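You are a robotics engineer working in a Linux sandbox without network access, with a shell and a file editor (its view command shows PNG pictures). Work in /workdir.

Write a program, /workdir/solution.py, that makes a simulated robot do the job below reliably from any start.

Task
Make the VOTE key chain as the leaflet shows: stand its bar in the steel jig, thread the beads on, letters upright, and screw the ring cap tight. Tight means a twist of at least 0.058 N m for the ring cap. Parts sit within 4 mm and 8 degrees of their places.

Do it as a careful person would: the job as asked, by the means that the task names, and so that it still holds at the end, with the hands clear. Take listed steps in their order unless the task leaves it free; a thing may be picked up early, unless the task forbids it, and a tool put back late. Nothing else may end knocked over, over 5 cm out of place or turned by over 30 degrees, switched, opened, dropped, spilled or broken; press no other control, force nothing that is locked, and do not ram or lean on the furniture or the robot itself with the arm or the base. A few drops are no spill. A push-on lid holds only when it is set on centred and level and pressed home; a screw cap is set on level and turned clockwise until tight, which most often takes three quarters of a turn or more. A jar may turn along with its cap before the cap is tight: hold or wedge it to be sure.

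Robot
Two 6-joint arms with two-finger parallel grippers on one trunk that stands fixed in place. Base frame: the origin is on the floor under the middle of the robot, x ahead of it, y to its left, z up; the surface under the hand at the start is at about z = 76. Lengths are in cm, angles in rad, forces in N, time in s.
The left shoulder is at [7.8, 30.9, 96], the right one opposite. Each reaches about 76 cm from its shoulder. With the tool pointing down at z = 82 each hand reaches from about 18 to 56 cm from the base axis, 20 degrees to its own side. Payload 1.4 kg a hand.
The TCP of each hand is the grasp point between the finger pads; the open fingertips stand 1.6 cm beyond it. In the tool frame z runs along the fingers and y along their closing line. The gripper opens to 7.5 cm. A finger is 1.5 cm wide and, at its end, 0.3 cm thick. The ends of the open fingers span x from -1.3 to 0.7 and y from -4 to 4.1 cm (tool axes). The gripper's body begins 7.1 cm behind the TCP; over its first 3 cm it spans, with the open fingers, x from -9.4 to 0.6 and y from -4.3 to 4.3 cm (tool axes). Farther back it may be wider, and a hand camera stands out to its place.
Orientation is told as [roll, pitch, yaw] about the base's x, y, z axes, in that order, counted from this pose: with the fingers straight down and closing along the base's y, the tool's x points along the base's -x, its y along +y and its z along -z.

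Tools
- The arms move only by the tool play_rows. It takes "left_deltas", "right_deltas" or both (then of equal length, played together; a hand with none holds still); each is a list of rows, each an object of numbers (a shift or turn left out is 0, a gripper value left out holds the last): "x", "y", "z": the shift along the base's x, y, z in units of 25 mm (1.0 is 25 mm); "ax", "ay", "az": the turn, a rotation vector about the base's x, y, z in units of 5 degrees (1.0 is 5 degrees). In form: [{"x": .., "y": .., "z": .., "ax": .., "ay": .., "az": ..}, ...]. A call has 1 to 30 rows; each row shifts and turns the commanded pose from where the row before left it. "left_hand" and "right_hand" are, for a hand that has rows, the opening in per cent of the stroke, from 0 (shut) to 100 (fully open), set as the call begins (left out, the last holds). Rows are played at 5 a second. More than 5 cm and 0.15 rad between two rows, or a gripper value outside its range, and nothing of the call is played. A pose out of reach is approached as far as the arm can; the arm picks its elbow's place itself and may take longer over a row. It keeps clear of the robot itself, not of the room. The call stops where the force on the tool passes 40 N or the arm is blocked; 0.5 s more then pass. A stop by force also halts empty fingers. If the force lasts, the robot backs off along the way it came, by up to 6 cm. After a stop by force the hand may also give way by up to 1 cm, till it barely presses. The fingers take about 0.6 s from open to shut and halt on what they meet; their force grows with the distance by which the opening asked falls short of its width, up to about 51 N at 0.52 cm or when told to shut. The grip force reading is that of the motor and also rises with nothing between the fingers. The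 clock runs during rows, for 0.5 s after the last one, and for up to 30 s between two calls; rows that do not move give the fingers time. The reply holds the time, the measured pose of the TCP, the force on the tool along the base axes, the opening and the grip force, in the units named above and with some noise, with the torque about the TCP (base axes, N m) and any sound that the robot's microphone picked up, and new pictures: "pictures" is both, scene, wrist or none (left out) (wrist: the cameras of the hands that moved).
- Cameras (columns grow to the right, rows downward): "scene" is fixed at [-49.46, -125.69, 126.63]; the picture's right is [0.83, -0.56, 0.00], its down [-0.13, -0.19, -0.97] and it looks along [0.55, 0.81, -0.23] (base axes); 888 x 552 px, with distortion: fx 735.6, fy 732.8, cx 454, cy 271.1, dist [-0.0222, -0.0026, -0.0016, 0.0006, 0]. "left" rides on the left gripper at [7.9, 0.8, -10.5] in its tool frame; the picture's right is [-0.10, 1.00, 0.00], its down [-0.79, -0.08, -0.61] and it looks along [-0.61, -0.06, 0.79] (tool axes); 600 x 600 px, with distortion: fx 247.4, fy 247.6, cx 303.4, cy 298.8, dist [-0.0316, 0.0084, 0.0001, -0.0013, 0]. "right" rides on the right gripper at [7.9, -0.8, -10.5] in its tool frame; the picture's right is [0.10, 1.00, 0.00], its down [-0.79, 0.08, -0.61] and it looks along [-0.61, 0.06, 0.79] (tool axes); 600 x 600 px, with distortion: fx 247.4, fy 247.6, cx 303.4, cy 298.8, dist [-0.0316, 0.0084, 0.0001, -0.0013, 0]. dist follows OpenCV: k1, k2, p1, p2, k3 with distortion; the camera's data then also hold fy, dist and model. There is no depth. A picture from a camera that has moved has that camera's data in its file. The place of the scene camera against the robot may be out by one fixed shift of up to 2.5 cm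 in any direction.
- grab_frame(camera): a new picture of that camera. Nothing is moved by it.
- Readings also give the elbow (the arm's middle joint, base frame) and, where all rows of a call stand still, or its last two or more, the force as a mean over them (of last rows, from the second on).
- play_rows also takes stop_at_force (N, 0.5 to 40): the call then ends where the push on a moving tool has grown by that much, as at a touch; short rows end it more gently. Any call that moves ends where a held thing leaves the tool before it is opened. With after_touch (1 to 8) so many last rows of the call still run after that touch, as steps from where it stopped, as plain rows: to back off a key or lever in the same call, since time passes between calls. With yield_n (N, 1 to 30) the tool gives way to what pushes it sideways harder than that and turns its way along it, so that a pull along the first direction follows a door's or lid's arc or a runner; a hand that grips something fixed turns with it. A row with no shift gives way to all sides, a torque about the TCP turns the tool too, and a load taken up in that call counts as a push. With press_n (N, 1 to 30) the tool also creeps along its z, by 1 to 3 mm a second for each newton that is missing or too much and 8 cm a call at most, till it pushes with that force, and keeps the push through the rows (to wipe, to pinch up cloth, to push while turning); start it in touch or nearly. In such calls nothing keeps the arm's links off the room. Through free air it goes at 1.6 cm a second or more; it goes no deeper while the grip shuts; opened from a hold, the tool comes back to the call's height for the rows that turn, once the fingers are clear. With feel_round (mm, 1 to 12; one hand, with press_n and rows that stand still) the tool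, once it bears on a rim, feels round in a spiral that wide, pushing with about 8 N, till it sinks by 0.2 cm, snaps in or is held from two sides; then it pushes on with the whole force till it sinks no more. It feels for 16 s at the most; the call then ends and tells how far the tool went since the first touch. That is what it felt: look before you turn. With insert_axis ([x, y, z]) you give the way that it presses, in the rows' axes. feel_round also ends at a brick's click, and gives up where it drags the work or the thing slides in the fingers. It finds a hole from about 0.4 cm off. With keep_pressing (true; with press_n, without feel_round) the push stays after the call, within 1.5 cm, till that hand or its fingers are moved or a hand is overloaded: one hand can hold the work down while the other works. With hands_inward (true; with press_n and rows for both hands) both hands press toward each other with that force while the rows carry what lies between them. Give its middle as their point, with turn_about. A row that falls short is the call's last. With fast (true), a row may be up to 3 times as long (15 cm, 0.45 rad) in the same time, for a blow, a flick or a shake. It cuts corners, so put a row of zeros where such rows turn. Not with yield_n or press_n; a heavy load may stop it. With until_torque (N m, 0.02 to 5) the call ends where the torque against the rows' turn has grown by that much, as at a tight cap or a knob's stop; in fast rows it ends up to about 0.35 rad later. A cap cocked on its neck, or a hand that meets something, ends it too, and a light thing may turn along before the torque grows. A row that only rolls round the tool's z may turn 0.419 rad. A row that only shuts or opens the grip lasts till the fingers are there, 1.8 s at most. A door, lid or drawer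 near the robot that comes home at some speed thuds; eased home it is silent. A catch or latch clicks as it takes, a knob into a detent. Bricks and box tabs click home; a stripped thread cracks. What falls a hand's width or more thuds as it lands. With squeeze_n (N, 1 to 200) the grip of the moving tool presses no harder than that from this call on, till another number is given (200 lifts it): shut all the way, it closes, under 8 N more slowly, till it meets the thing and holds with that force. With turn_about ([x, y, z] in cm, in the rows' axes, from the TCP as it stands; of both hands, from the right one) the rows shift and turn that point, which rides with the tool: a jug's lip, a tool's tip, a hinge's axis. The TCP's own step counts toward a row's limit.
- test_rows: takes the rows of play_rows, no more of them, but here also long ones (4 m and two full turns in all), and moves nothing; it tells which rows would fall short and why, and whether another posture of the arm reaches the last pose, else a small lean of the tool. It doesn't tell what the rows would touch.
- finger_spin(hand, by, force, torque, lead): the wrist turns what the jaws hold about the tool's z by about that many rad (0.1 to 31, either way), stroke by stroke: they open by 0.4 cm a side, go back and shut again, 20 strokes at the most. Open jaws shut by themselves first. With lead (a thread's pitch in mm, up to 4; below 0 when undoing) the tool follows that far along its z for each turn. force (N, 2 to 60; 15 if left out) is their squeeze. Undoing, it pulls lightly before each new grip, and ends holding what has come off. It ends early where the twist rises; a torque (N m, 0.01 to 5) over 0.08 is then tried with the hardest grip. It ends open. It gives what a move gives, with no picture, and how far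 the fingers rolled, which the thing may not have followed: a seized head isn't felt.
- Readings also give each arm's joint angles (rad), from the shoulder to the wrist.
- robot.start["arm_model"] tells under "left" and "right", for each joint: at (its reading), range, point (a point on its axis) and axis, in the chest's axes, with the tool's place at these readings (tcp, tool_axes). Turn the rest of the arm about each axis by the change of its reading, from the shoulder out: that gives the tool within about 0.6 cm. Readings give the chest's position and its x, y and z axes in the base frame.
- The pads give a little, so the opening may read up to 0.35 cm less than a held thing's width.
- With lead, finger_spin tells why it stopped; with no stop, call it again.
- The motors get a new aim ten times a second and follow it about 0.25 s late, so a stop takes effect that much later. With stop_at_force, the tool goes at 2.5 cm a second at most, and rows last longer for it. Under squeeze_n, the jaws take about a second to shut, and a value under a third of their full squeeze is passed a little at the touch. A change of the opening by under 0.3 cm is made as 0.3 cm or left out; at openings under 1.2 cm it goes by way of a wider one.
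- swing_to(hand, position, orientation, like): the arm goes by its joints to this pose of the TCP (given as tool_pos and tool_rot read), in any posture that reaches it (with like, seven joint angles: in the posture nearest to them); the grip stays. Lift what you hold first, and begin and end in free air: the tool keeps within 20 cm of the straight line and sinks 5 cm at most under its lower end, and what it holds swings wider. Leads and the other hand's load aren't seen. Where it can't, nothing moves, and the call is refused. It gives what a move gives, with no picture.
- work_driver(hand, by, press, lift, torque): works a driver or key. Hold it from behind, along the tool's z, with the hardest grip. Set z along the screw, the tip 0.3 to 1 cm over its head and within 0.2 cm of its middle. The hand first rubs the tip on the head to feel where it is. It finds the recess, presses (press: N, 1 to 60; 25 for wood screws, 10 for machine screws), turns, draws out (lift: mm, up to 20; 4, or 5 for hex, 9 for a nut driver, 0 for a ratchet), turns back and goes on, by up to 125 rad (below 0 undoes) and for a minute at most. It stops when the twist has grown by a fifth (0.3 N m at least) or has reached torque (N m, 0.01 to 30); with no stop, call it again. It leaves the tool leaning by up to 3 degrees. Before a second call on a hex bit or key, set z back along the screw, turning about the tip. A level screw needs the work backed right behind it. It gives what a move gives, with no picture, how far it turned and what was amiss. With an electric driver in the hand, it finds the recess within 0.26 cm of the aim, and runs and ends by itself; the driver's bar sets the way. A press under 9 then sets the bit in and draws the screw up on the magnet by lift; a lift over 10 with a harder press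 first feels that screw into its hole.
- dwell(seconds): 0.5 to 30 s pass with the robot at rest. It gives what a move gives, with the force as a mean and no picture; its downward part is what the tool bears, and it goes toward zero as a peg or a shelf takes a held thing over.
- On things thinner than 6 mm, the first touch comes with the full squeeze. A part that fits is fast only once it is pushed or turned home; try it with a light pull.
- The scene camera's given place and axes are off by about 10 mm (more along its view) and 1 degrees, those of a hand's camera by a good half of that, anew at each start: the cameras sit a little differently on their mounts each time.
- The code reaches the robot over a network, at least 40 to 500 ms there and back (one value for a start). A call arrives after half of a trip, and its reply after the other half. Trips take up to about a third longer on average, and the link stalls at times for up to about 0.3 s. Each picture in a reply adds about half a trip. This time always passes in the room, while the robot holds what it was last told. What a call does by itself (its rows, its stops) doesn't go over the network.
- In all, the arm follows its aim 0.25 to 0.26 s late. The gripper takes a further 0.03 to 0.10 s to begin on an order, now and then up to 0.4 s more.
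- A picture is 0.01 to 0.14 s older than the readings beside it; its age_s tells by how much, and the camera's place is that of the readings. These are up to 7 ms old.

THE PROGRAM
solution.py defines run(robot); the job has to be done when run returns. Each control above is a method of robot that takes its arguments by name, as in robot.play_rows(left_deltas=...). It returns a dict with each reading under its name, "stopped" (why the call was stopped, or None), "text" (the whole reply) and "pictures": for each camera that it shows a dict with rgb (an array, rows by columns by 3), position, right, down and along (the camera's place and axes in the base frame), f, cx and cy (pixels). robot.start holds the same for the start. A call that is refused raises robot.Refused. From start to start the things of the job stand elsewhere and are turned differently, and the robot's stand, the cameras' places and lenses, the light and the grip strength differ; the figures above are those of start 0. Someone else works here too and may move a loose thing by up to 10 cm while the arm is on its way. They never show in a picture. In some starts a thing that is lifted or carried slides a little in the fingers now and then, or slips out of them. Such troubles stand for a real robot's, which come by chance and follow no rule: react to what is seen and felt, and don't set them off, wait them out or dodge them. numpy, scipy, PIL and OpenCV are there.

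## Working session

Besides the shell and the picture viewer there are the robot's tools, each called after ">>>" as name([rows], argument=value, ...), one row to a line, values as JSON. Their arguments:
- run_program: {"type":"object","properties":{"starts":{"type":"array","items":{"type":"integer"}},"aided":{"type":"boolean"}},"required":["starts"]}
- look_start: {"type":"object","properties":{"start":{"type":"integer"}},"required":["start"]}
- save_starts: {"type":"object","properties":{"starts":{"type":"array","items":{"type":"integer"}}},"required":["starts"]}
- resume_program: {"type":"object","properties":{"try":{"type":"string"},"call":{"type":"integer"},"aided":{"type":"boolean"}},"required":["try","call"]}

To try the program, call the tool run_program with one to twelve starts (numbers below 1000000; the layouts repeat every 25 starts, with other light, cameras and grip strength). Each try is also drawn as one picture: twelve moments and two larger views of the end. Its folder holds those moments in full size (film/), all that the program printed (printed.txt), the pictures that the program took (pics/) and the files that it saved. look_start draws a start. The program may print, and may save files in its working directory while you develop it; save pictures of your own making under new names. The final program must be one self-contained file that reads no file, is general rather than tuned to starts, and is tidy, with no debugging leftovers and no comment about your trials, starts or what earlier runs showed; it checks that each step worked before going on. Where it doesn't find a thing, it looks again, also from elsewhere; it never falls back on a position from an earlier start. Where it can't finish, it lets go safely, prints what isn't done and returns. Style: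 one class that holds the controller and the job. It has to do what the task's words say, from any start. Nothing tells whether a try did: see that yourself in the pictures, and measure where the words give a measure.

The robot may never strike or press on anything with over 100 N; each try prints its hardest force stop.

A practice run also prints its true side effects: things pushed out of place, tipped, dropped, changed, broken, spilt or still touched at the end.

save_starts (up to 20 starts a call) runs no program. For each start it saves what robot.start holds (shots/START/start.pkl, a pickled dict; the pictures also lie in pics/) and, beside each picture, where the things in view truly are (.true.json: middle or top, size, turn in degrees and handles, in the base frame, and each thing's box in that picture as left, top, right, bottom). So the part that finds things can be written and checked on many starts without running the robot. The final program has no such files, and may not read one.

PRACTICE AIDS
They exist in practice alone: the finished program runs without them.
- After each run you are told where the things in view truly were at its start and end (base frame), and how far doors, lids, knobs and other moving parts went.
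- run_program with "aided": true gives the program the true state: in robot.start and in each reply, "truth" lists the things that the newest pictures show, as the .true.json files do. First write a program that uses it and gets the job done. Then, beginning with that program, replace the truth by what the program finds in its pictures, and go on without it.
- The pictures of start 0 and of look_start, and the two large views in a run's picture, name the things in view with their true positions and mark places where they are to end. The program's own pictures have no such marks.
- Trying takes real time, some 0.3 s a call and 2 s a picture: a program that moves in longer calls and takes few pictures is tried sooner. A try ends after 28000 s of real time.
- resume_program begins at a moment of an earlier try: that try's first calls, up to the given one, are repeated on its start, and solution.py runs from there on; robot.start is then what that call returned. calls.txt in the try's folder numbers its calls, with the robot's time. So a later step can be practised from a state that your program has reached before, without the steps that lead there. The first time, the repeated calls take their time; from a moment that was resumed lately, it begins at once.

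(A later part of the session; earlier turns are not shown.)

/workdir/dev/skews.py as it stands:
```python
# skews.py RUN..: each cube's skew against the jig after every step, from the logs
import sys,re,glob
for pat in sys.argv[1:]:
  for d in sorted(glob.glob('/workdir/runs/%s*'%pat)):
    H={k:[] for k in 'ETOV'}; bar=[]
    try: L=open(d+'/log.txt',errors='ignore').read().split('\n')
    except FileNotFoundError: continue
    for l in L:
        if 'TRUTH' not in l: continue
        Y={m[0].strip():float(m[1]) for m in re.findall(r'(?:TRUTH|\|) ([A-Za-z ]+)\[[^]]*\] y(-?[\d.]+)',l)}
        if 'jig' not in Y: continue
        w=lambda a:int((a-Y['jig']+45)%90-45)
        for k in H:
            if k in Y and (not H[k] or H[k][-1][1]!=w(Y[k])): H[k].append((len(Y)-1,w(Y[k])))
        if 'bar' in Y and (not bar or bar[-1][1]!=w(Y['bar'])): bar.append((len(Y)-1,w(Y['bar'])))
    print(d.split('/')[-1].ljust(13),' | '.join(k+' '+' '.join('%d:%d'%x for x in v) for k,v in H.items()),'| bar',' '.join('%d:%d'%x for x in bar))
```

```bash
cd /workdir; ls runs | tail -12; wc -l dev/main.py; grep -a '!!' runs/046_start104/log.txt | head -20
```

```text
042_start121
043_start121
044_start121
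045_start121
046_start101
046_start102
046_start103
046_start104
046_start105
046_start106
046_start107
046_start109
2102 dev/main.py
 382  733.3 c194.9    !! RuntimeError('the cap is not to be seen in its place') @ set_cap>leave
 483  932.4 c249.6    !! RuntimeError('the V could not be taken where it was') @ square_up>turn_cube>take_hold
 573 1108.3 c299.7    !! RuntimeError('the V could not be taken where it was') @ square_up>turn_cube>take_hold
 663 1278.4 c353.6    !! RuntimeError('the V could not be taken where it was') @ square_up>turn_cube>take_hold
 753 1456.1 c406.3    !! RuntimeError('the O could not be taken where it was') @ square_up>turn_cube>take_hold
 843 1629.1 c455.5    !! RuntimeError('the V could not be taken where it was') @ square_up>turn_cube>take_hold
```

```bash
cd /workdir; cat dev/p7.py
```

```text
    # ------------------------------------------------------------ working at the jig

    def post_observer(self, hand, target, working):
        """Stands the other hand where it sees target slantwise from beyond this one's fingers, clear of these poses."""
        def dislike(sight):
            return 2.5 * abs(abs(wrap(heading(sight) - own)) - rad(128)) + 0.8 * abs(dip(sight) - rad(20))

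        own, other = heading(target - (working[0] @ self.eye(hand))[:3, 3]), OTHER[hand]
        balls = [thinned(*self.balls(hand, T, 3.0)) for T in working] + [self.other_balls(other)]
        T = self.viewpoint(other, target, 15.0, dislike, tuple(map(np.concatenate, zip(*balls))))[1]
        way = None if T is None else self.route(other, T, self.width(other))
        if way is None or self.play({other: self.joint_path(other, way)}):
            self.park(other)
            return False
        return True

    def mark_shift(self, view, hand, mark, *within):
        """The shift that makes a view show a mark in its place, past the load of this hand, or None."""
        return misplacement(masked(view, apply(self.held_pose(hand), corners_of(self.load[hand].name))), mark, *within)

    def sight_load(self, hand, mark, watched):
        """Finds out where the held part truly is against a mark: by the hand's own camera, and how far off by the other."""
        own, load, other = self.see_load(hand), self.load[hand], OTHER[hand]
        self.bias[other] = np.zeros(3)
        across = self.mark_shift(side := self.snap(other), hand, mark, 0.9, 0.3) if watched else None
        if (shift := self.mark_shift(own, hand, mark, 0.6, 0.6, 0.19 if across is None else 0.08)) is None:
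            raise RuntimeError("the jig is no longer where it was")
        self.bias[hand] = self.bias[hand] + shift
        if across is not None:
            self.bias[other] = across
            self.located(side)
            if load.name == "bar":
                self.judge_swing(hand, side)
            else:
                side.clear = np.ones_like(side.clear)
            self.judge_distance(hand, sight_axes(own, apply(self.held_pose(hand), load.grasp.point))[2], side)

    def judge_swing(self, hand, side):
        """Finds out by a view from the side whether the held bar has swung or slid between the fingers."""
        def seen(turn):
            T = tool @ pad @ pose(ry(turn)) @ inv(pad) @ load.T
            shift, score = track(model_of("bar"), side, T, np.array([0.4 * sight_axes(side, T[:3, 3])[0], 1.5 * T[:3, 2]]))
            return Record(score=score, turn=turn, slid=shift @ T[:3, 2], T=T)

        load, tool = self.load[hand], self.tool(hand)
        pad, side.clear = pose(p=apply(inv(load.grasp.T), load.grasp.point)), cv2.erode(side.clear, None, iterations=2)
        rough = best_first(map(seen, rad(np.arange(-36, 37, 3))))[0]
        find = best_first(map(seen, rough.turn + rad(np.arange(-2, 3))))[0]
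        if find.score > 0.4 and (abs(find.turn) > rad(2.5) or abs(find.slid) > 0.45):
            load.T = inv(tool) @ shifted(find.T, find.slid * find.T[:3, 2])

    def judge_distance(self, hand, away, side):
        """Finds out by a view from the side how far the held part is off along away, its own camera's line of sight."""
        load, earlier = self.load[hand], away * (away @ self.bias[hand])
        held, model = shifted(self.held_pose(hand), -earlier), model_of(load.name)
        right, down, _ = sight_axes(side, apply(held, load.grasp.point))
        shift, score = track(functools.partial(past_finger, model, load.T, self.width(hand)), side, held,
                             np.array([0.7 * away, 0.4 * down]), 0.04)
        if score > 0.31 and abs(away @ right) > 0.3:
            self.bias[hand] = self.bias[hand] - earlier + 0.8 * away * (shift @ right) / (away @ right)

    def pushes_aside(self, hand, mark, watched):
        """Whether the held bead has pushed the bar aside, as a round one does that misses it."""
        for eye in [hand] + [OTHER[hand]] * watched:
            shift = self.mark_shift(view := self.snap(eye), hand, mark, 1.2, 0.3)
            if shift is not None and abs(shift @ sight_axes(view, apply(mark.T, mark.point))[0]) > 0.32:
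                return True
        return False

    def feed(self, hand, mouth, end, mark, push, least, within):
        """Lines the held part up over mouth, its pose where it meets its mate, and gets it in by least or more."""
        name, over = self.load[hand].name, shifted(mouth, APPROACH * UP)
        self.travel(hand, self.carrying(hand, over))
        sight = apply(mark.T, mark.point) - (self.carrying(hand, mouth) @ self.eye(hand))[:3, 3]
        gap = np.clip(0.45 + 0.9 * np.tan(dip(sight)), 0.7, 0.7 if name == "bar" else 1.3)
        working = [self.carrying(hand, T) for T in (mouth, over, end)]
        watched = self.post_observer(hand, apply(mark.T, mark.point) + UP, working)
        # The hand's own camera can't tell near from far, so later tries aim a little short and a little beyond.
        for beyond in (0.0, 0.0, -2.2, 2.2):
            aside = beyond * within * unit(sight * [1, 1, 0])
            standing = shifted(mouth, aside + gap * UP)
            self.slide(hand, self.carrying(hand, over), self.carrying(hand, standing), step=0.4)
            for _ in range(4):
                self.sight_load(hand, mark, watched)
                off = between(self.held_pose(hand), standing)
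                if norm(off[3:5]) < within and abs(off[5]) < 0.35 and norm(off[:3]) < rad(2):
                    break
                self.lower(hand, self.carrying(hand, standing))
            self.lower(hand, self.carrying(hand, shifted(mouth, aside - push * UP)), push + gap - 0.1, 0.2)
            sunk = self.held_pose(hand)[2, 3] < mouth[2, 3] - least
            if sunk and not (kind_of(name) == "round" and self.pushes_aside(hand, mark, watched)):
                self.placed, self.load[hand].seated = len(self.mounted) + 1, True
                return watched
        self.slide(hand, self.carrying(hand, over))
        raise RuntimeError("the %s won't go into place" % name)

    def seat(self, name, T):
        """The pose of a part in its place on the jig, turned about the bar as it is at T."""
        R = rz(heading(T[:3, 0])) @ CUBE_SIDES[int(T[2, 2] < 0)]
        if name == "bar":
            jig = self.parts["jig"]
            R = rz(-wrap(heading(T[:3, 0]) - heading(jig[:3, 0]), np.pi / 2)) @ R
            return pose(R, apply(jig, -SOCKET_DEPTH * UP))
        depth = min(PITCH * self.turned / (2 * np.pi), THREAD) * (name == "cap")
        return pose(R, apply(self.parts["bar"], (seat_height(name) - depth) * UP))

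    def leave(self, hand, watched):
        """Lets the held part go into its seat and checks that it is there."""
        name = self.load[hand].name
        self.let_go(hand, self.seat(name, self.held_pose(hand)))
        if not self.check_seated(name, [self.snap(eye) for eye in [hand] + [OTHER[hand]] * watched]):
            raise RuntimeError("the %s is not to be seen in its place" % name)

    def check_seated(self, name, views, least=0.25):
        """Counts a part as mounted if these views, or else new ones, show it in its seat, and notes its turn there."""
        seat = self.seat(name, self.parts.get(name, self.parts["jig"]))
        model = functools.partial(bar_model, SOCKET_DEPTH) if name == "bar" else model_of(name)
        turns = {"cube": np.arange(-30, 46, 15), "cap": np.arange(-75, 91, 15)}.get(kind_of(name), [0])
        for look in range(2):
            if look or len(views) < 2:
                views = self.inspect(seat[:3, 3] + 2.0 * UP * (name == "bar"), 3, reach=14.0, slope=rad(30), apart=1.0)
            if len(views) > 1:
                options = best_of(model, views, seat[:3, 3], [seat[:3, :3] @ rz(rad(turn)) for turn in turns],
                                  grid_of(0.15, 0.15), 0.12, 2, reach=14.0 if name == "bar" else 5.0)
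                T, score = best_fit(model, views, options, sway=(0.01, 0.01, 0.12, 0.12, 0.12, 0.15), trust=0.03)
                if score > least and norm(T[:3, 3] - seat[:3, 3]) < 0.5:
                    self.parts[name] = self.seat(name, T)
                    self.placed = ORDER.index(name) + 1
                    self.mounted = ORDER[:self.placed]
                    return True
        return False

    def bar_tip(self):
        """The bar's tip as a mark to line parts up with."""
        bar, near = self.parts["bar"], [name for name in self.mounted[1:] if seat_height(name) > BAR_LENGTH - 5.0]
        beads = [(model_of(name), inv(bar) @ self.parts[name]) for name in near]
        covered = max([BAR_LENGTH - 5.0] + [seat_height(name) + half_height(name) for name in near])
        return Record(model=functools.partial(stack_model, beads, covered), T=bar, point=BAR_LENGTH * UP)

    # ------------------------------------------------------------ the steps of the job

    def stand_bar(self):
        jig = self.parts["jig"]
        goals = [(jig @ pose(rz(yaw), -SOCKET_DEPTH * UP), 0.0) for yaw in YAWS[::6]]
        hand, end = self.fetch("bar", goals, jig[2, 3] + APPROACH)
        socket = Record(model=jig_model, T=jig, point=np.zeros(3))
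        watched = self.feed(hand, shifted(end, SOCKET_DEPTH * UP), end, socket, SOCKET_DEPTH, SOCKET_DEPTH - 0.5, 0.07)
        self.leave(hand, watched)

    def thread(self, name):
        """Leads a bead down the bar, letter upright and square with the jig, as far as the hand has room."""
        bar, lowest, mouth = self.parts["bar"], seat_height(name) + 0.25, BAR_LENGTH + half_height(name)
        sides = CUBE_SIDES[:1] if name in ("V", "T", "E") else CUBE_SIDES[:2]
        turns = [rz(yaw + AHEAD) @ side for side in sides for yaw in (YAWS[::6] if name in LETTERS else YAWS)]
        drops = [drop for drop in (0.0, 1.5, 3.0) if drop == 0 or lowest + drop < mouth - 4.0]
        goals = [(bar @ pose(R, (lowest + drop) * UP), drop * (1.0 if name in LETTERS else 0.6)) for R in turns for drop in drops]
        hand, end = self.fetch(name, goals, bar[2, 3] + mouth + APPROACH)
        watched = self.feed(hand, pose(end[:3, :3], apply(bar, mouth * UP)), end, self.bar_tip(), 1.1, 0.6, 0.14)
        self.play({hand: self.line_path(hand, [self.carrying(hand, end)], 0.4)}, stop_at_force=20.0)
        self.leave(hand, watched)

    def turn_cube(self, name, by):
        """Turns a cube about the bar, where the hand can get at it; shutting the fingers does the first ten degrees."""
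        T, boxes = self.parts[name], self.obstacles([name])
        taken, turned = (pose(rz(turn) @ T[:3, :3], T[:3, 3]) for turn in (np.clip(by, -rad(10), rad(10)), by))
        hover = self.parts["bar"][2, 3] + BAR_LENGTH + APPROACH - T[2, 3]
        holds = self.holds_at(name, taken, holds_of(name, ["right"]), boxes, hover)
        for _, option in sorted(holds.values(), key=lambda hold: hold[0])[:4]:
            if (self.effort("right", turned @ option.T, option.opening, boxes, hover) is not None
                    and self.try_travel("right", shifted(taken @ option.T, hover * UP), option.opening)):
                self.parts[name] = taken
                self.take_hold(name, "right", option, hover, LIGHT)
                self.load["right"].seated = True
                self.slide("right", self.carrying("right", shifted(turned, 0.1 * UP)))
                return self.let_go("right", turned)
        self.turns_left[name] = 0

    def square_up(self, names):
        """Turns these cubes square with the jig, from the top down, for as long as new views show one askew."""
        square = heading(self.parts["jig"][:3, 0]) + AHEAD
        while names := [name for name in names if name in LETTERS and self.turns_left[name]]:
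            middle, askew = np.mean([self.parts[name][:3, 3] for name in names], axis=0), []
            views = self.inspect(middle, 3, slope=rad(25), apart=0.4, corner=square + np.pi / 4)
            for name in names:
                T = self.parts[name]
                R = rz(turn_seen(functools.partial(sides_model, name), views, T)) @ T[:3, :3]
                self.parts[name] = pose(R, T[:3, 3])
                if abs(skew := wrap(heading(R[:, 0]) - square, np.pi / 2)) > rad(3.2):
                    askew.append((name, skew))
            if not askew:
                return
            name, skew = askew[-1]
            self.turns_left[name] -= 1
            self.turn_cube(name, -skew)

    def set_cap(self):
        """Sets the cap on the bar's tip, where it rests by itself."""
        bar, self.turned = self.parts["bar"], 0.0
        goals = [(bar @ pose(rz(yaw), (BAR_LENGTH - 0.35) * UP), 0.0) for yaw in YAWS]
        hand, end = self.fetch("cap", goals, bar[2, 3] + BAR_LENGTH + APPROACH, HANDS)
        mouth = pose(end[:3, :3], apply(bar, BAR_LENGTH * UP))
        self.leave(hand, self.feed(hand, mouth, end, self.bar_tip(), CAP_MOUTH + 0.15, 0.32, 0.09))

    def longest_stroke(self):
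        """The grasp on the ring from which the right hand turns the cap best, and by how many degrees."""
        cap, boxes, found = self.parts["cap"], self.obstacles(["cap"]), []
        for option in grasps_for("cap"):
            if "ring" in option.key[0] and (cost := self.effort("right", cap @ option.T, option.opening, boxes, RING_HOVER)):
                def reaches(turn):
                    T = cap @ pose(rz(-rad(turn))) @ option.T
                    return (min(self.slack("right", T), self.slack("right", shifted(T, RING_HOVER * UP))) > 0.03
                            and self.room("right", T, option.opening, boxes) > 0.8)

                most = 180 if option.key[0] == "ring flat" else 90
                arc = max(itertools.takewhile(reaches, range(0, most + 1, 10)), default=0)
                found.append((arc - 5 * cost + 0.2 * most, arc, option))
        _, arc, option = max(found, key=lambda stroke: stroke[0] if stroke[1] >= 20 else -np.inf, default=(0, 0, None))
        if arc < 20:
            raise RuntimeError("the cap can't be turned where the jig stands")
        return option, arc

    def twist(self, cap, start, end):
        """Turns the held cap clockwise from start to end degrees beyond that pose; tells where the torque stopped it."""
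        stops = [self.carrying("right", cap @ pose(rz(-rad(turn)), -0.2 * UP)) for turn in np.arange(end, start + 3, -6)[::-1]]
        why = self.play({"right": self.line_path("right", stops, 0.5)}, until_torque=TWIST)
        if why and "torque" not in why:
            raise RuntimeError("a turn was cut short: %s" % why)
        return np.degrees(wrap(-heading((inv(cap) @ self.held_pose("right"))[:3, 0]) - np.pi / 2)) + 90 if why else None

    def screw_cap(self):
        """Screws the cap down stroke by stroke until it refuses to turn on; early in the thread it has to do so thrice."""
        self.park("left")
        refusals = 0
        for _ in range(40):
            option, arc = self.longest_stroke()
            cap = self.parts["cap"]
            self.attempt = ("cap", ("right", option.key))
            self.take_hold("cap", "right", option, RING_HOVER, FIRM)
            self.load["right"].T, self.load["right"].seated = inv(option.T), True
            stop = self.twist(cap, 0, arc)
            if stop is not None and stop < arc - 30:
                again = self.twist(cap, stop, arc)
                refusals += again is not None and again < stop + 25
                stop = again
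            turn, refusals = (rad(arc), 0) if stop is None else (rad(stop), refusals)
            self.turned += turn
            self.tight = refusals >= (1 if PITCH * self.turned / (2 * np.pi) > 0.75 * THREAD else 3)
            self.let_go("right", self.seat("cap", cap @ pose(rz(-turn))))
            if self.tight:
                return
        raise RuntimeError("the cap doesn't get tight")

    # ------------------------------------------------------------ the whole job

    def work(self):
        self.survey()
        for hand, load in self.load.items():
            # A part that a trouble has left in the fingers is taken anew; the bar, which topples easily, only after several.
            if load is not None and (load.name != "bar" or self.setbacks["bar"] > 1) and self.tried(lambda: self.set_aside(hand)):
                self.find_again(load.name)
        for name in ORDER[len(self.mounted):]:
            self.square_up(self.mounted if name == "cap" else self.mounted[-1:])
            if name == "bar":
                self.stand_bar()
            elif name == "cap":
                self.set_cap()
            else:
                self.thread(name)
        self.screw_cap()

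    def recover(self):
        """After a trouble, lets go of what is on the jig or lost, and gets both hands into free air."""
        self.setbacks.update([self.attempt, self.attempt[0]])
        self.attempt, self.mounted = (None, None), self.mounted[:len(ORDER) - 1]
        for hand, load in self.load.items():
            if load is not None and load.seated:
                self.let_go(hand, self.seat(load.name, self.held_pose(hand)))
            elif load is not None and not self.holds(hand):
                self.load[hand] = None
                del self.parts[load.name]
        for hand in HANDS * (self.leaflet is not None):
            if self.room(hand, self.tool(hand), self.width(hand), self.obstacles()) < 1.5:
                self.withdraw(hand)

    def stand_clear(self):
        for hand in HANDS * (self.leaflet is not None):
            if self.load[hand] is not None:
                self.tried(lambda: self.set_aside(hand))
            self.park(hand)

    def tried(self, step):
        """Whether a step ran to its end."""
        try:
            step()
        except Exception as trouble:
            print("Trouble: %s." % trouble)
            return False
        return True

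    def run(self):
        for _ in range(12):
            if self.tried(self.work):
                break
            self.tried(self.recover)
        self.tried(self.stand_clear)
        left = ["put on the " + name for name in ORDER[len(self.mounted):]] + ["tighten the cap"] * (not self.tight)
        print("Not done: %s." % ", ".join(left) if left else "The key chain is made and its cap is tight.")


def run(robot):
    KeyChainJob(robot).run()
```

```bash
cd /workdir; sed -n 340,400p runs/046_start104/log.txt | cut -c1-260
```

```text
 162  344.9 c143.7          close_in first round right [[38.53  0.29 77.59] z[ 0.79 -0.06 -0.61]]
 162  344.9 c143.7            confirm first round right 0.70
 163  344.9 c143.7              >snap right
 163  344.9 c143.7              fit ov143 round_model r s=0.70 turn 0.0 shift [-0.25 -0.35 -0.5 ] rda [-0.3  -0.58  0.  ]
 163  344.9 c143.7               truth first round[39.9  0.5 76.7] y-114.0 t0 err[ 0.2 -0.1  0.5] dyaw20 tilt0 | bar[ 47.5 -15.   83.2] y-90.0 t0 err[ 0.  -0.4  0. ] dyaw1 tilt0
 164  346.4 c143.7            > play r 4  p [38.74  1.11 80.07] tr [ 0  0 -2] F [-0.2 -0.1  1.4] M [-0.05  0.06  0.07] w 2.99 0.0  
 164  346.4 c143.7            confirm first round right
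 165  346.4 c143.8              >snap right
 165  346.4 c143.8              fit ov144 round_model r s=0.63 turn 0.0 shift [ 0.14 -0.18  0.51] rda [-0.22  0.52  0.  ]
 165  346.4 c143.8               truth first round[39.9  0.5 76.7] y-114.0 t0 err[ 0.2 -0.1  0.5] dyaw20 tilt0 | bar[ 47.5 -15.   83.2] y-90.0 t0 err[ 0.  -0.4  0. ] dyaw1 tilt0
 166  348.5 c143.8            > play r 7  p [38.69  1.12 77.83] tr [ 0  0 -1] F [-1.8 -0.1  2.5] M [-0.05  0.11  0.01] w 2.99 0.0  
 166  348.5 c143.8            confirm first round right 0.25
 167  348.5 c143.8              >snap right
 167  348.5 c143.9              fit ov145 round_model r s=0.53 turn 0.0 shift [-0.15 -0.27 -1.38] rda [-0.16 -1.41  0.  ]
 167  348.5 c143.9               truth first round[39.9  0.5 76.7] y-114.0 t0 err[ 0.2 -0.1  0.5] dyaw20 tilt0 | bar[ 47.5 -15.   83.2] y-90.0 t0 err[ 0.  -0.4  0. ] dyaw1 tilt0
 167  348.5 c143.9           = close_in True
 168  350.4 c143.9          > play r 1 {'squeeze_n': 5.0, 'right_hand': 0.0} p [38.74  1.12 77.84] tr [ 0  0 -1] F [-1.4  1.1  2.2] M [-0.05  0.07  0.  ] w 1.67 7.7  
 169  351.2 c143.9          > play r 1 {'squeeze_n': 35.0, 'right_hand': 0.0} p [38.73  1.14 77.85] tr [ 0 -1 -1] F [-0.4  2.1  2.6] M [-0.05  0.07  0.02] w 1.6 29.8  
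 170  352.9 c143.9        > play r 6  p [38.75  1.18 80.64] tr [ 0 -1  0] F [ 0.9 -0.1 -3.6] M [ 0.09 -0.02 -0.01] w 1.6 29.6  
 170  352.9 c143.9        see_load right
 171  352.9 c143.9          >snap right
 171  352.9 c144.0          fit ov146 round_model r s=0.58 turn 0.0 shift [0.11 0.37 0.95] rda [ 0.3   0.99 -0.  ]
 171  352.9 c144.0         = see_load {hand=right}
 171  352.9 c144.0           truth first round[40.   0.5 79.5] y-113.0 t0 err[-0.5  1.8  1.3] dyaw19 tilt1 | bar[ 47.5 -15.   83.2] y-90.0 t0 err[ 0.  -0.4  0. ] dyaw1 tilt0
 171  352.9 c144.0     = fetch (right,[[ 46.89 -15.35  80.15] z[-0. -0.  1.]])
 171  352.9 c144.0    feed right [[ 46.89 -15.35  90.3 ] z[-0. -0.  1.]] [[ 46.89 -15.35  80.15] z[-0. -0.  1.]] {} 1.10 0.60 0.14
 172  356.5 c144.5      > play r 12  p [ 46.81 -15.49  93.68] tr [ 0  0 -2] F [-0.2 -0.8  1.5] M [-0.01  0.05 -0.05] w 1.6 29.4  
 172  356.5 c144.5      post_observer right [ 46.89 -15.35  90.6 ] ([[ 46.2  -15.84  91.17] z[ 0.67  0.43 -0.61]],[[ 46.2  -15.84  93.17] z[ 0.67  0.43 -0.61]],[[ 46.2  -15.84  81.02] z[ 0.67  0.43 -0.61]])
 173  361.2 c144.9        > play l 19  p [47.37 -5.6  99.67] tr [ 2 -2  1] F [-5.2  1.8 -1.3] M [0.06 0.03 0.01] w 7.51 0.1  
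 174  362.8 c144.9      > play r 5  p [ 46.78 -15.5   92.53] tr [ 1  1 -2] F [-0.2  0.3  1.9] M [ 0.    0.07 -0.04] w 1.6 29.6  
 174  362.8 c144.9      sight_load right {} True
 174  362.8 c144.9        see_load right
 175  362.8 c144.9          >snap right
 175  362.8 c144.9          fit ov147 round_model r s=0.67 turn 0.0 shift [-0.15  0.21 -0.02] rda [0.26 0.   0.  ]
 175  362.8 c144.9         = see_load {hand=right}
 175  362.8 c144.9           truth first round[ 47.5 -15.2  91.2] y-76.0 t0 err[-0.6  0.8  0. ] dyaw19 tilt0 | bar[ 47.5 -15.   83.2] y-90.0 t0 err[ 0.  -0.4  0. ] dyaw1 tilt0
 176  362.8 c145.0        >snap left
 176  362.8 c145.0        fit ov148 stack_model([], 7.8000 l s=0.81 turn 0.0 shift [-0.15  0.09 -0.24] rda [-0.18 -0.24  0.02]
 176  362.8 c145.1        fit ov149 stack_model([], 7.8000 r s=0.76 turn 0.0 shift [-0.34  0.72  0.57] rda [ 0.74  0.64 -0.09]
 176  362.8 c145.1        fit ov150 past_finger(<function  l s=0.38 turn 0.0 shift [0.29 0.05 0.67] rda [ 0.34  0.6  -0.25]
 176  362.8 c145.1         truth first round[ 47.5 -15.2  91.2] y-76.0 t0 err[ 0.1  0.3 -0.6] dyaw19 tilt0 | bar[ 47.5 -15.   83.2] y-90.0 t0 err[ 0.  -0.4  0. ] dyaw1 tilt0
 177  365.8 c145.1      > play r 11  p [ 46.81 -15.35  90.66] tr [ 0  1 -2] F [ 0.4 -0.1  2.3] M [-0.04  0.07 -0.01] w 1.6 29.2  
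 177  365.8 c145.1      pushes_aside right {} True
 178  365.8 c145.1        >snap right
 178  365.8 c145.2        fit ov151 stack_model([], 7.8000 r s=0.84 turn 0.0 shift [ 0.08 -0.43 -2.22] rda [-0.24 -2.22  0.38]
 179  365.8 c145.2        >snap left
 179  365.8 c145.3        fit ov152 stack_model([], 7.8000 l s=0.77 turn 0.0 shift [ 0.51 -0.07  0.11] rda [ 0.52  0.07 -0.01]
 179  365.8 c145.3       = pushes_aside False
 180  371.3 c145.3    > play r 23 {'stop_at_force': 20.0} p [ 46.81 -15.39  81.64] tr [ 0  2 -3] F [-0.6 -0.2  2.5] M [ 0.    0.06 -0.05] w 1.6 29.1  
 180  371.3 c145.3    leave right True
 180  371.3 c145.3      let_go right [[ 46.89 -15.35  79.9 ] z[0. 0. 1.]]
 181  372.2 c145.3        > play r 1 {'right_hand': 36.0} p [ 46.8  -15.31  81.65] tr [ 0  1 -3] F [-0.6  0.3  1.5] M [-0.04  0.04 -0.01] w 2.72 0.0  
 181  372.2 c145.3        withdraw right
 182  374.6 c145.3          > play r 9  p [ 44.38 -17.12  84.12] tr [-2  1 -2] F [ 1.7  2.2 -2.7] M [-0.01 -0.06 -0.01] w 2.72 0.0  
 183  374.6 c145.4      >snap right
 184  374.6 c145.4      >snap left
 184  374.6 c145.5      check_seated first round ({hand=right},{hand=left})
 184  374.6 c145.5  CHECKPOINT thread2_184 call 184
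 184  374.6 c145.5     TRUTH jig[ 47.5 -15.   77.1] y-90.0 t0 err[ 0.  -0.4  0. ] dyaw1 tilt0 | bar[ 47.5 -15.   83.2] y-90.0 t0 err[ 0.  -0.4  0. ] dyaw1 tilt0 | first round[ 47.5 -15.   79.9] y-76.0 t0 err[ 0.  -0.4 -0. ] dyaw15 tilt0
 184  374.6 c145.5  square_up (first round)
 184  374.6 c145.5     TRUTH jig[ 47.5 -15.   77.1] y-90.0 t0 err[ 0.  -0.4  0. ] dyaw1 tilt0 | bar[ 47.5 -15.   83.2] y-90.0 t0 err[ 0.  -0.4  0. ] dyaw1 tilt0 | first round[ 47.5 -15.   79.9] y-76.0 t0 err[ 0.  -0.4 -0. ] dyaw15 tilt0
```

```bash
cd /workdir; python3 dev/skews.py 046; cat dev/seg.sh; cat dev/ov.py | head -30
```

```text
046_start101  E 3:2 | T 4:1 8:0 | O 5:2 8:0 | V 6:0 8:-2 | bar 1:0 8:-2
046_start102  E 3:2 8:-6 | T 4:2 8:-6 | O 5:1 8:-7 | V 6:1 8:-7 | bar 1:0 8:-1 8:-2
046_start103  E 3:3 8:2 | T 4:3 8:2 | O 5:3 8:2 | V 6:2 8:3 8:1 | bar 1:0
046_start104  E 3:3 | T 4:3 5:2 | O 5:2 | V 6:3 | bar 1:0
046_start105  E 3:1 8:-3 | T 4:3 8:2 8:-2 | O 5:2 8:-2 | V 6:2 8:-2 | bar 1:1 2:0 8:-1
046_start106  E 3:1 8:-1 | T 4:-2 8:-4 | O 5:1 8:-1 | V 6:-1 8:-4 | bar 1:0 8:-3
046_start107  E 3:2 | T 4:0 5:2 5:1 7:2 8:1 | O 5:-2 5:3 8:2 | V 6:3 8:2 | bar 1:0
046_start109  E 3:3 8:2 | T 4:3 5:2 8:1 | O 5:3 8:1 | V 6:2 8:1 | bar 1:0 8:1 8:-1
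# seg.sh RUN a b [width]: the log between two calls, shortened
awk -v a=$2 -v b=$3 '$1>=a && $1<=b' /workdir/runs/$1/log.txt | grep -v '>snap\|CHECKP' | sed 's/ *[0-9.]* c *[0-9.]*  */ /; s/| bar\[.*//; s/opening=//; s/  */ /g; s/ M \[[^]]*\]//; s/ turn 0.0 shift \[[^]]*\]//; s/> play //' | cut -c1-${4:-170}
import sys,glob,cv2,numpy as np
# ov.py RUN a b [RUN a b ...] -> tmp/a.jpg
ims=[]; A=sys.argv[1:]
for k in range(0,len(A),3):
    for i in range(int(A[k+1]),int(A[k+2])+1):
        f='/workdir/runs/%s/ov%03d.jpg'%(A[k],i); im=cv2.imread(f) if glob.glob(f) else None
        if im is not None: ims+=[im[:,x:x+220] for x in range(0,im.shape[1],220)]
cols=min(6,len(ims))
while len(ims)%cols: ims.append(np.zeros_like(ims[0]))
cv2.imwrite('/workdir/tmp/a.jpg',np.vstack([np.hstack(ims[i:i+cols]) for i in range(0,len(ims),cols)]),[cv2.IMWRITE_JPEG_QUALITY,90])
```

```bash
cd /workdir; cat dev/p6.py
```

```text
    # ------------------------------------------------------------ planning

    def effort(self, hand, T, opening, boxes, rise):
        """How awkward it is for a hand to come down onto T from that far over it; None where it can't."""
        slack = self.slack(hand, T)
        if slack < 0.04 or (slack := min(slack, self.slack(hand, shifted(T, rise * UP)))) < 0.04:
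            return None
        centres, radii = hand_balls(hand, T, opening)
        if (floor := clearance(centres, radii, boxes[:2])) < -0.2 or (gap := clearance(centres, radii, boxes[2:], 2.0)) < -0.1:
            return None
        low = clearance(centres + 0.5 * UP, radii, boxes[:2])
        grazing = 40 * (max(0.02 - floor, 0.0) + max(0.1 - gap, 0.0))
        pitch = np.arctan2(-T[2, 0], -T[2, 2])
        posture = min(1.5 * (pitch - 0.4) ** 2, 2.0) + 4 * T[2, 1] ** 2
        return 0.08 / slack + 0.25 / max(gap, 0.1) + 0.3 / max(low, 0.1) + grazing + posture

    def outlook(self, hand, T):
        """How badly both cameras could watch a part meet its mate, with the hand that holds it at T."""
        sight = -T[:3, :3] @ self.eye(hand)[:3, 3]
        away = abs(wrap(-SIDE[hand] * heading(sight) - rad(65)))
        return 4 * np.clip(away - rad(40), 0.0, 1.0) + 4 * (T[2, 0] > 0.5) if dip(sight) < rad(44) else np.inf

    def holds_at(self, name, T, keys, boxes, rise, plain=True, known=None, watched=False):
        """For each of these pairs of hand and kind of hold, the cost and the grasp that take or leave a part at T best."""
        found, known = {}, {} if known is None else known
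        for option in grasps_for(kind_of(name)):
            up = T[2, :3] @ option.T[:3, :3]
            if up[2] > 0.2 or abs(up[1]) > 0.6 or (plain and option.opening < option.width + 0.9):
                continue
            for key in keys.intersection(itertools.product(HANDS, [option.key])):
                tool = shifted(T @ option.T, 0.3 * UP * (plain and option.key[0] == "rim"))
                extra = option.cost + 4.0 * self.setbacks[name, key] + (self.outlook(key[0], tool) if watched else 0.0)
                if found.get(key, (1e3,))[0] < extra + 2.0:
                    continue
                mark = (key[0], option.opening, (tool[:3].round(2) + 0.0).tobytes())
                if mark not in known:
                    known[mark] = self.effort(key[0], tool, option.opening, boxes, rise)
                if known[mark] is not None and known[mark] + extra < found.get(key, (np.inf,))[0]:
                    found[key] = (known[mark] + extra, option)
        return found

    def spots(self, name):
        """Free places to put a part down: handy for the right hand, for the left, for both, and near the part."""
        need, boxes = 2.5 if name in BEADS else 4.3, self.obstacles([name])
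        places = [np.r_[x, y, TABLE] for x, y, room in self.bare if room >= need]
        places += [apply(self.board, (x, 0.0, 0.0)) for x in (-6.0, -3.0, 0.2, 3.4, 6.6, 9.8)]
        gaps = np.array([clearance(place[None] + UP, 0.0, boxes[2:5] + boxes[5 + len(PEGS):], 7.0) for place in places])
        if not any(free := gaps > need + 0.1):
            return []
        places, gaps = np.array(places)[free], gaps[free]
        far = {hand: np.abs(norm(places[:, :2] - shoulder(hand)[:2], axis=1) - 35) for hand in HANDS}
        near = norm(places - self.parts[name][:3, 3], axis=1)
        costs = (far["right"] + 0.1 * near, far["left"] + 0.3 * near, np.maximum(*far.values()), far["right"] + near)
        return [places[k] for k in {int(np.argmin(cost - 1.5 * gaps + 4 * self.whim(name, len(gaps)))) for cost in costs}]

    def whim(self, name, count=None):
        """A random cost that makes the choices differ after troubles with a part."""
        return self.random.uniform(0.0, 1.5 * min(self.setbacks[name], 3), count)

    def plan(self, name, goals, top, keys, watched=False):
        """The next move that brings a part down from the height top to a goal (pose, cost) in one of these holds.

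        It names a hand, its grasp, where to take the part and whether that is the goal or a rest on the way.
        """
        boxes, onward, known = self.obstacles([name]), {}, {}
        for T, extra in goals:
            holds = self.holds_at(name, T, keys, boxes, top - T[2, 3], watched=watched)
            for key, (cost, option) in holds.items():
                if (cost := cost + extra + self.whim(name)) < onward.get(key, (np.inf,))[0]:
                    onward[key] = (cost, T, option, True)
        first = {(hand, load.grasp.key): (0.0, load.grasp) for hand, load in self.load.items() if load is not None}
        first = first or self.holds_at(name, self.parts[name], holds_of(name), boxes, hover_for(name), False)

        def best(holds):
            return min([(cost + onward[key][0], key) for key, (cost, _) in holds.items() if key in onward],
                       default=(np.inf, None))

        for useful, enough in ((set(first) | set(onward), 7.5), (holds_of(name), 18.0)):
            if best(first)[0] < enough:
                break
            rests = [shifted(T, spot) for spot in self.spots(name) for T in rests_for(kind_of(name))]
            rests = [(T, self.holds_at(name, T, useful, boxes, hover_for(name), True, known)) for T in rests]
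            for T, holds in rests * 3:
                rest_cost = best(holds)[0] + 3.0
                for key, (cost, option) in holds.items():
                    if cost + rest_cost < onward.get(key, (np.inf,))[0]:
                        onward[key] = (cost + rest_cost, T, option, False)
        key = best(first)[1]
        if key is None:
            self.misses.append(body_of(name, self.parts[name]))
            raise RuntimeError("no way to take the %s" % name)
        (_, T, there, final), here = onward[key], first[key][1]
        return Record(key=key, grasp=here, to=pose(T[:3, :3] @ there.T[:3, :3] @ here.T[:3, :3].T, T[:3, 3]), final=final)

    # ------------------------------------------------------------ taking and leaving parts

    def holds(self, hand):
        """Whether the fingers stand as wide as their load is."""
        width = self.load[hand].grasp.width
        return max(width - 0.45, 0.3 * width) < self.width(hand) < width + 0.3

    def held_pose(self, hand):
        return self.tool(hand) @ self.load[hand].T

    def carrying(self, hand, T):
        """The tool's pose that has the held part at T."""
        return T @ inv(self.load[hand].T)

    def see_load(self, hand, strict=True):
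        """Corrects the held part's place in the hand, where it may have slid, by a new view; gives that view."""
        load, held, view = self.load[hand], self.held_pose(hand), self.snap(hand)
        right, down, _ = sight_axes(view, apply(held, load.grasp.point))
        shift, score = track(model_of(load.name), view, held, np.array([0.25 * right, 0.8 * down]), 0.05)
        if not self.holds(hand) or (strict and score < 0.18):
            raise RuntimeError("the %s isn't in the fingers as it should be" % load.name)
        self.parts[load.name] = shifted(held, shift * (score >= 0.18))
        load.T = inv(self.tool(hand)) @ self.parts[load.name]
        return view

    def close_in(self, name, hand, goal):
        """Comes down round a part under the eye of the hand's camera; False where it is gone or something is in the way."""
        if not self.confirm(name, hand, 0.7):
            return False
        # The way down runs along the fingers' faces, so that neither brushes a part that leans.
        up = unit(UP - goal[2, 1] * goal[:3, 1])
        self.slide(hand, shifted(goal, 2.0 * up), step=0.7)
        if not self.confirm(name, hand):
            return False
        for again in (False, True, True):
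            self.lower(hand, goal, 0.6 if again else 1.6, 0.4, again, up)
            self.confirm(name, hand, 0.25)
            off = between(self.tool(hand), goal)[3:]
            if norm(off) > 0.7 or (norm(off * [1.0, 1.0, 0.6]) < 0.16 and abs(off @ goal[:3, 1]) < 0.09):
                break
        return norm(off * [1.0, 1.0, 0.7]) < 0.4

    def take_hold(self, name, hand, option, hover, squeeze):
        """Goes to that height over a part, comes down and shuts the fingers on it."""
        # For a hold on the cap or the bar with their very tips, the fingers have to go right down to what it lies on.
        by_tips = name not in BEADS and apply(inv(option.T), option.point)[2] > 1.3
        goal = shifted(self.parts[name] @ option.T, -0.12 * by_tips * UP)
        self.travel(hand, shifted(goal, hover * UP), option.opening)
        if self.close_in(name, hand, goal):
            self.grip(hand, 0.0, squeeze_n=TOUCH)
            self.grip(hand, 0.0, squeeze_n=squeeze)
            T = pose(option.T[:3, :3].T, (inv(self.tool(hand)) @ self.parts[name])[:3, 3])
            self.load[hand] = Record(name=name, grasp=option, seated=False, T=shifted(T, [0.0, -apply(T, option.point)[1], 0.0]))
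            if self.holds(hand):
                return
            self.load[hand] = None
            self.misses.append(body_of(name, self.parts[name]))
            self.grip(hand, max(option.opening, self.width(hand) + 0.6))
        self.slide(hand, shifted(goal, hover * UP))
        raise RuntimeError("the %s could not be taken where it was" % name)

    def pick(self, name, hand, option):
        self.take_hold(name, hand, option, hover_for(name), LIGHT if option.key[0] == "rim" else SQUEEZE)
        self.slide(hand, shifted(self.tool(hand), 3.0 * UP))
        self.see_load(hand)

    def let_go(self, hand, T):
        """Opens the fingers, leaving their load at T, and draws them off."""
        load, width = self.load[hand], max(self.load[hand].grasp.width, self.width(hand))
        self.parts[load.name], self.load[hand] = T, None
        if "ring" in load.grasp.key[0]:
            self.grip(hand, load.grasp.opening)
            over = shifted(self.tool(hand), RING_HOVER * UP)
            inward = unit((shoulder(hand) - over[:3, 3]) * [1, 1, 0])
            self.slide(hand, shifted(over, 0.7 * inward * (self.slack(hand, over) < 0.06)))
        else:
            self.grip(hand, width + min(load.grasp.opening - load.grasp.width, 0.9))
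            self.withdraw(hand)

    def put_down(self, hand, T):
        """Lowers the held part to T, or as near as the fingertips let it come, and lets go."""
        self.travel(hand, shifted(self.carrying(hand, T), 3.0 * UP))
        self.slide(hand, shifted(self.carrying(hand, T), 1.5 * UP))
        self.see_load(hand, False)
        floor = clearance(*hand_balls(hand, self.carrying(hand, T), self.width(hand)), self.obstacles()[:2], 0.0)
        self.lower(hand, shifted(self.carrying(hand, T), -floor * UP), 1.2)
        self.let_go(hand, T)

    def set_aside(self, hand):
        load = self.load[hand]
        rests = [shifted(T, spot) for spot in self.spots(load.name) for T in rests_for(kind_of(load.name))]
        goals = [(shifted(T, rise * UP), 10 * rise) for T in rests for rise in (0.0, 0.4, 0.8)]
        self.put_down(hand, self.plan(load.name, goals, TABLE + 5.0, {(hand, load.grasp.key)}).to)

    def fetch(self, name, goals, top, hands=HANDS[:1]):
        """Gets a part into a hand, held so that it can come down onto one of the goals; tells the hand and the goal."""
        for _ in range(6):
            if name not in self.parts:
                raise RuntimeError("the %s is not to be found" % name)
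            self.attempt = (name, None)
            step = self.plan(name, goals, top, holds_of(name, hands, ("holes", "rim")), True)
            hand, self.attempt = step.key[0], (name, step.key)
            if self.load[hand] is None:
                self.pick(name, hand, step.grasp)
            if step.final:
                return hand, step.to
            self.put_down(hand, step.to)
            self.find_again(name)
        raise RuntimeError("the %s could not be turned the right way" % name)
```

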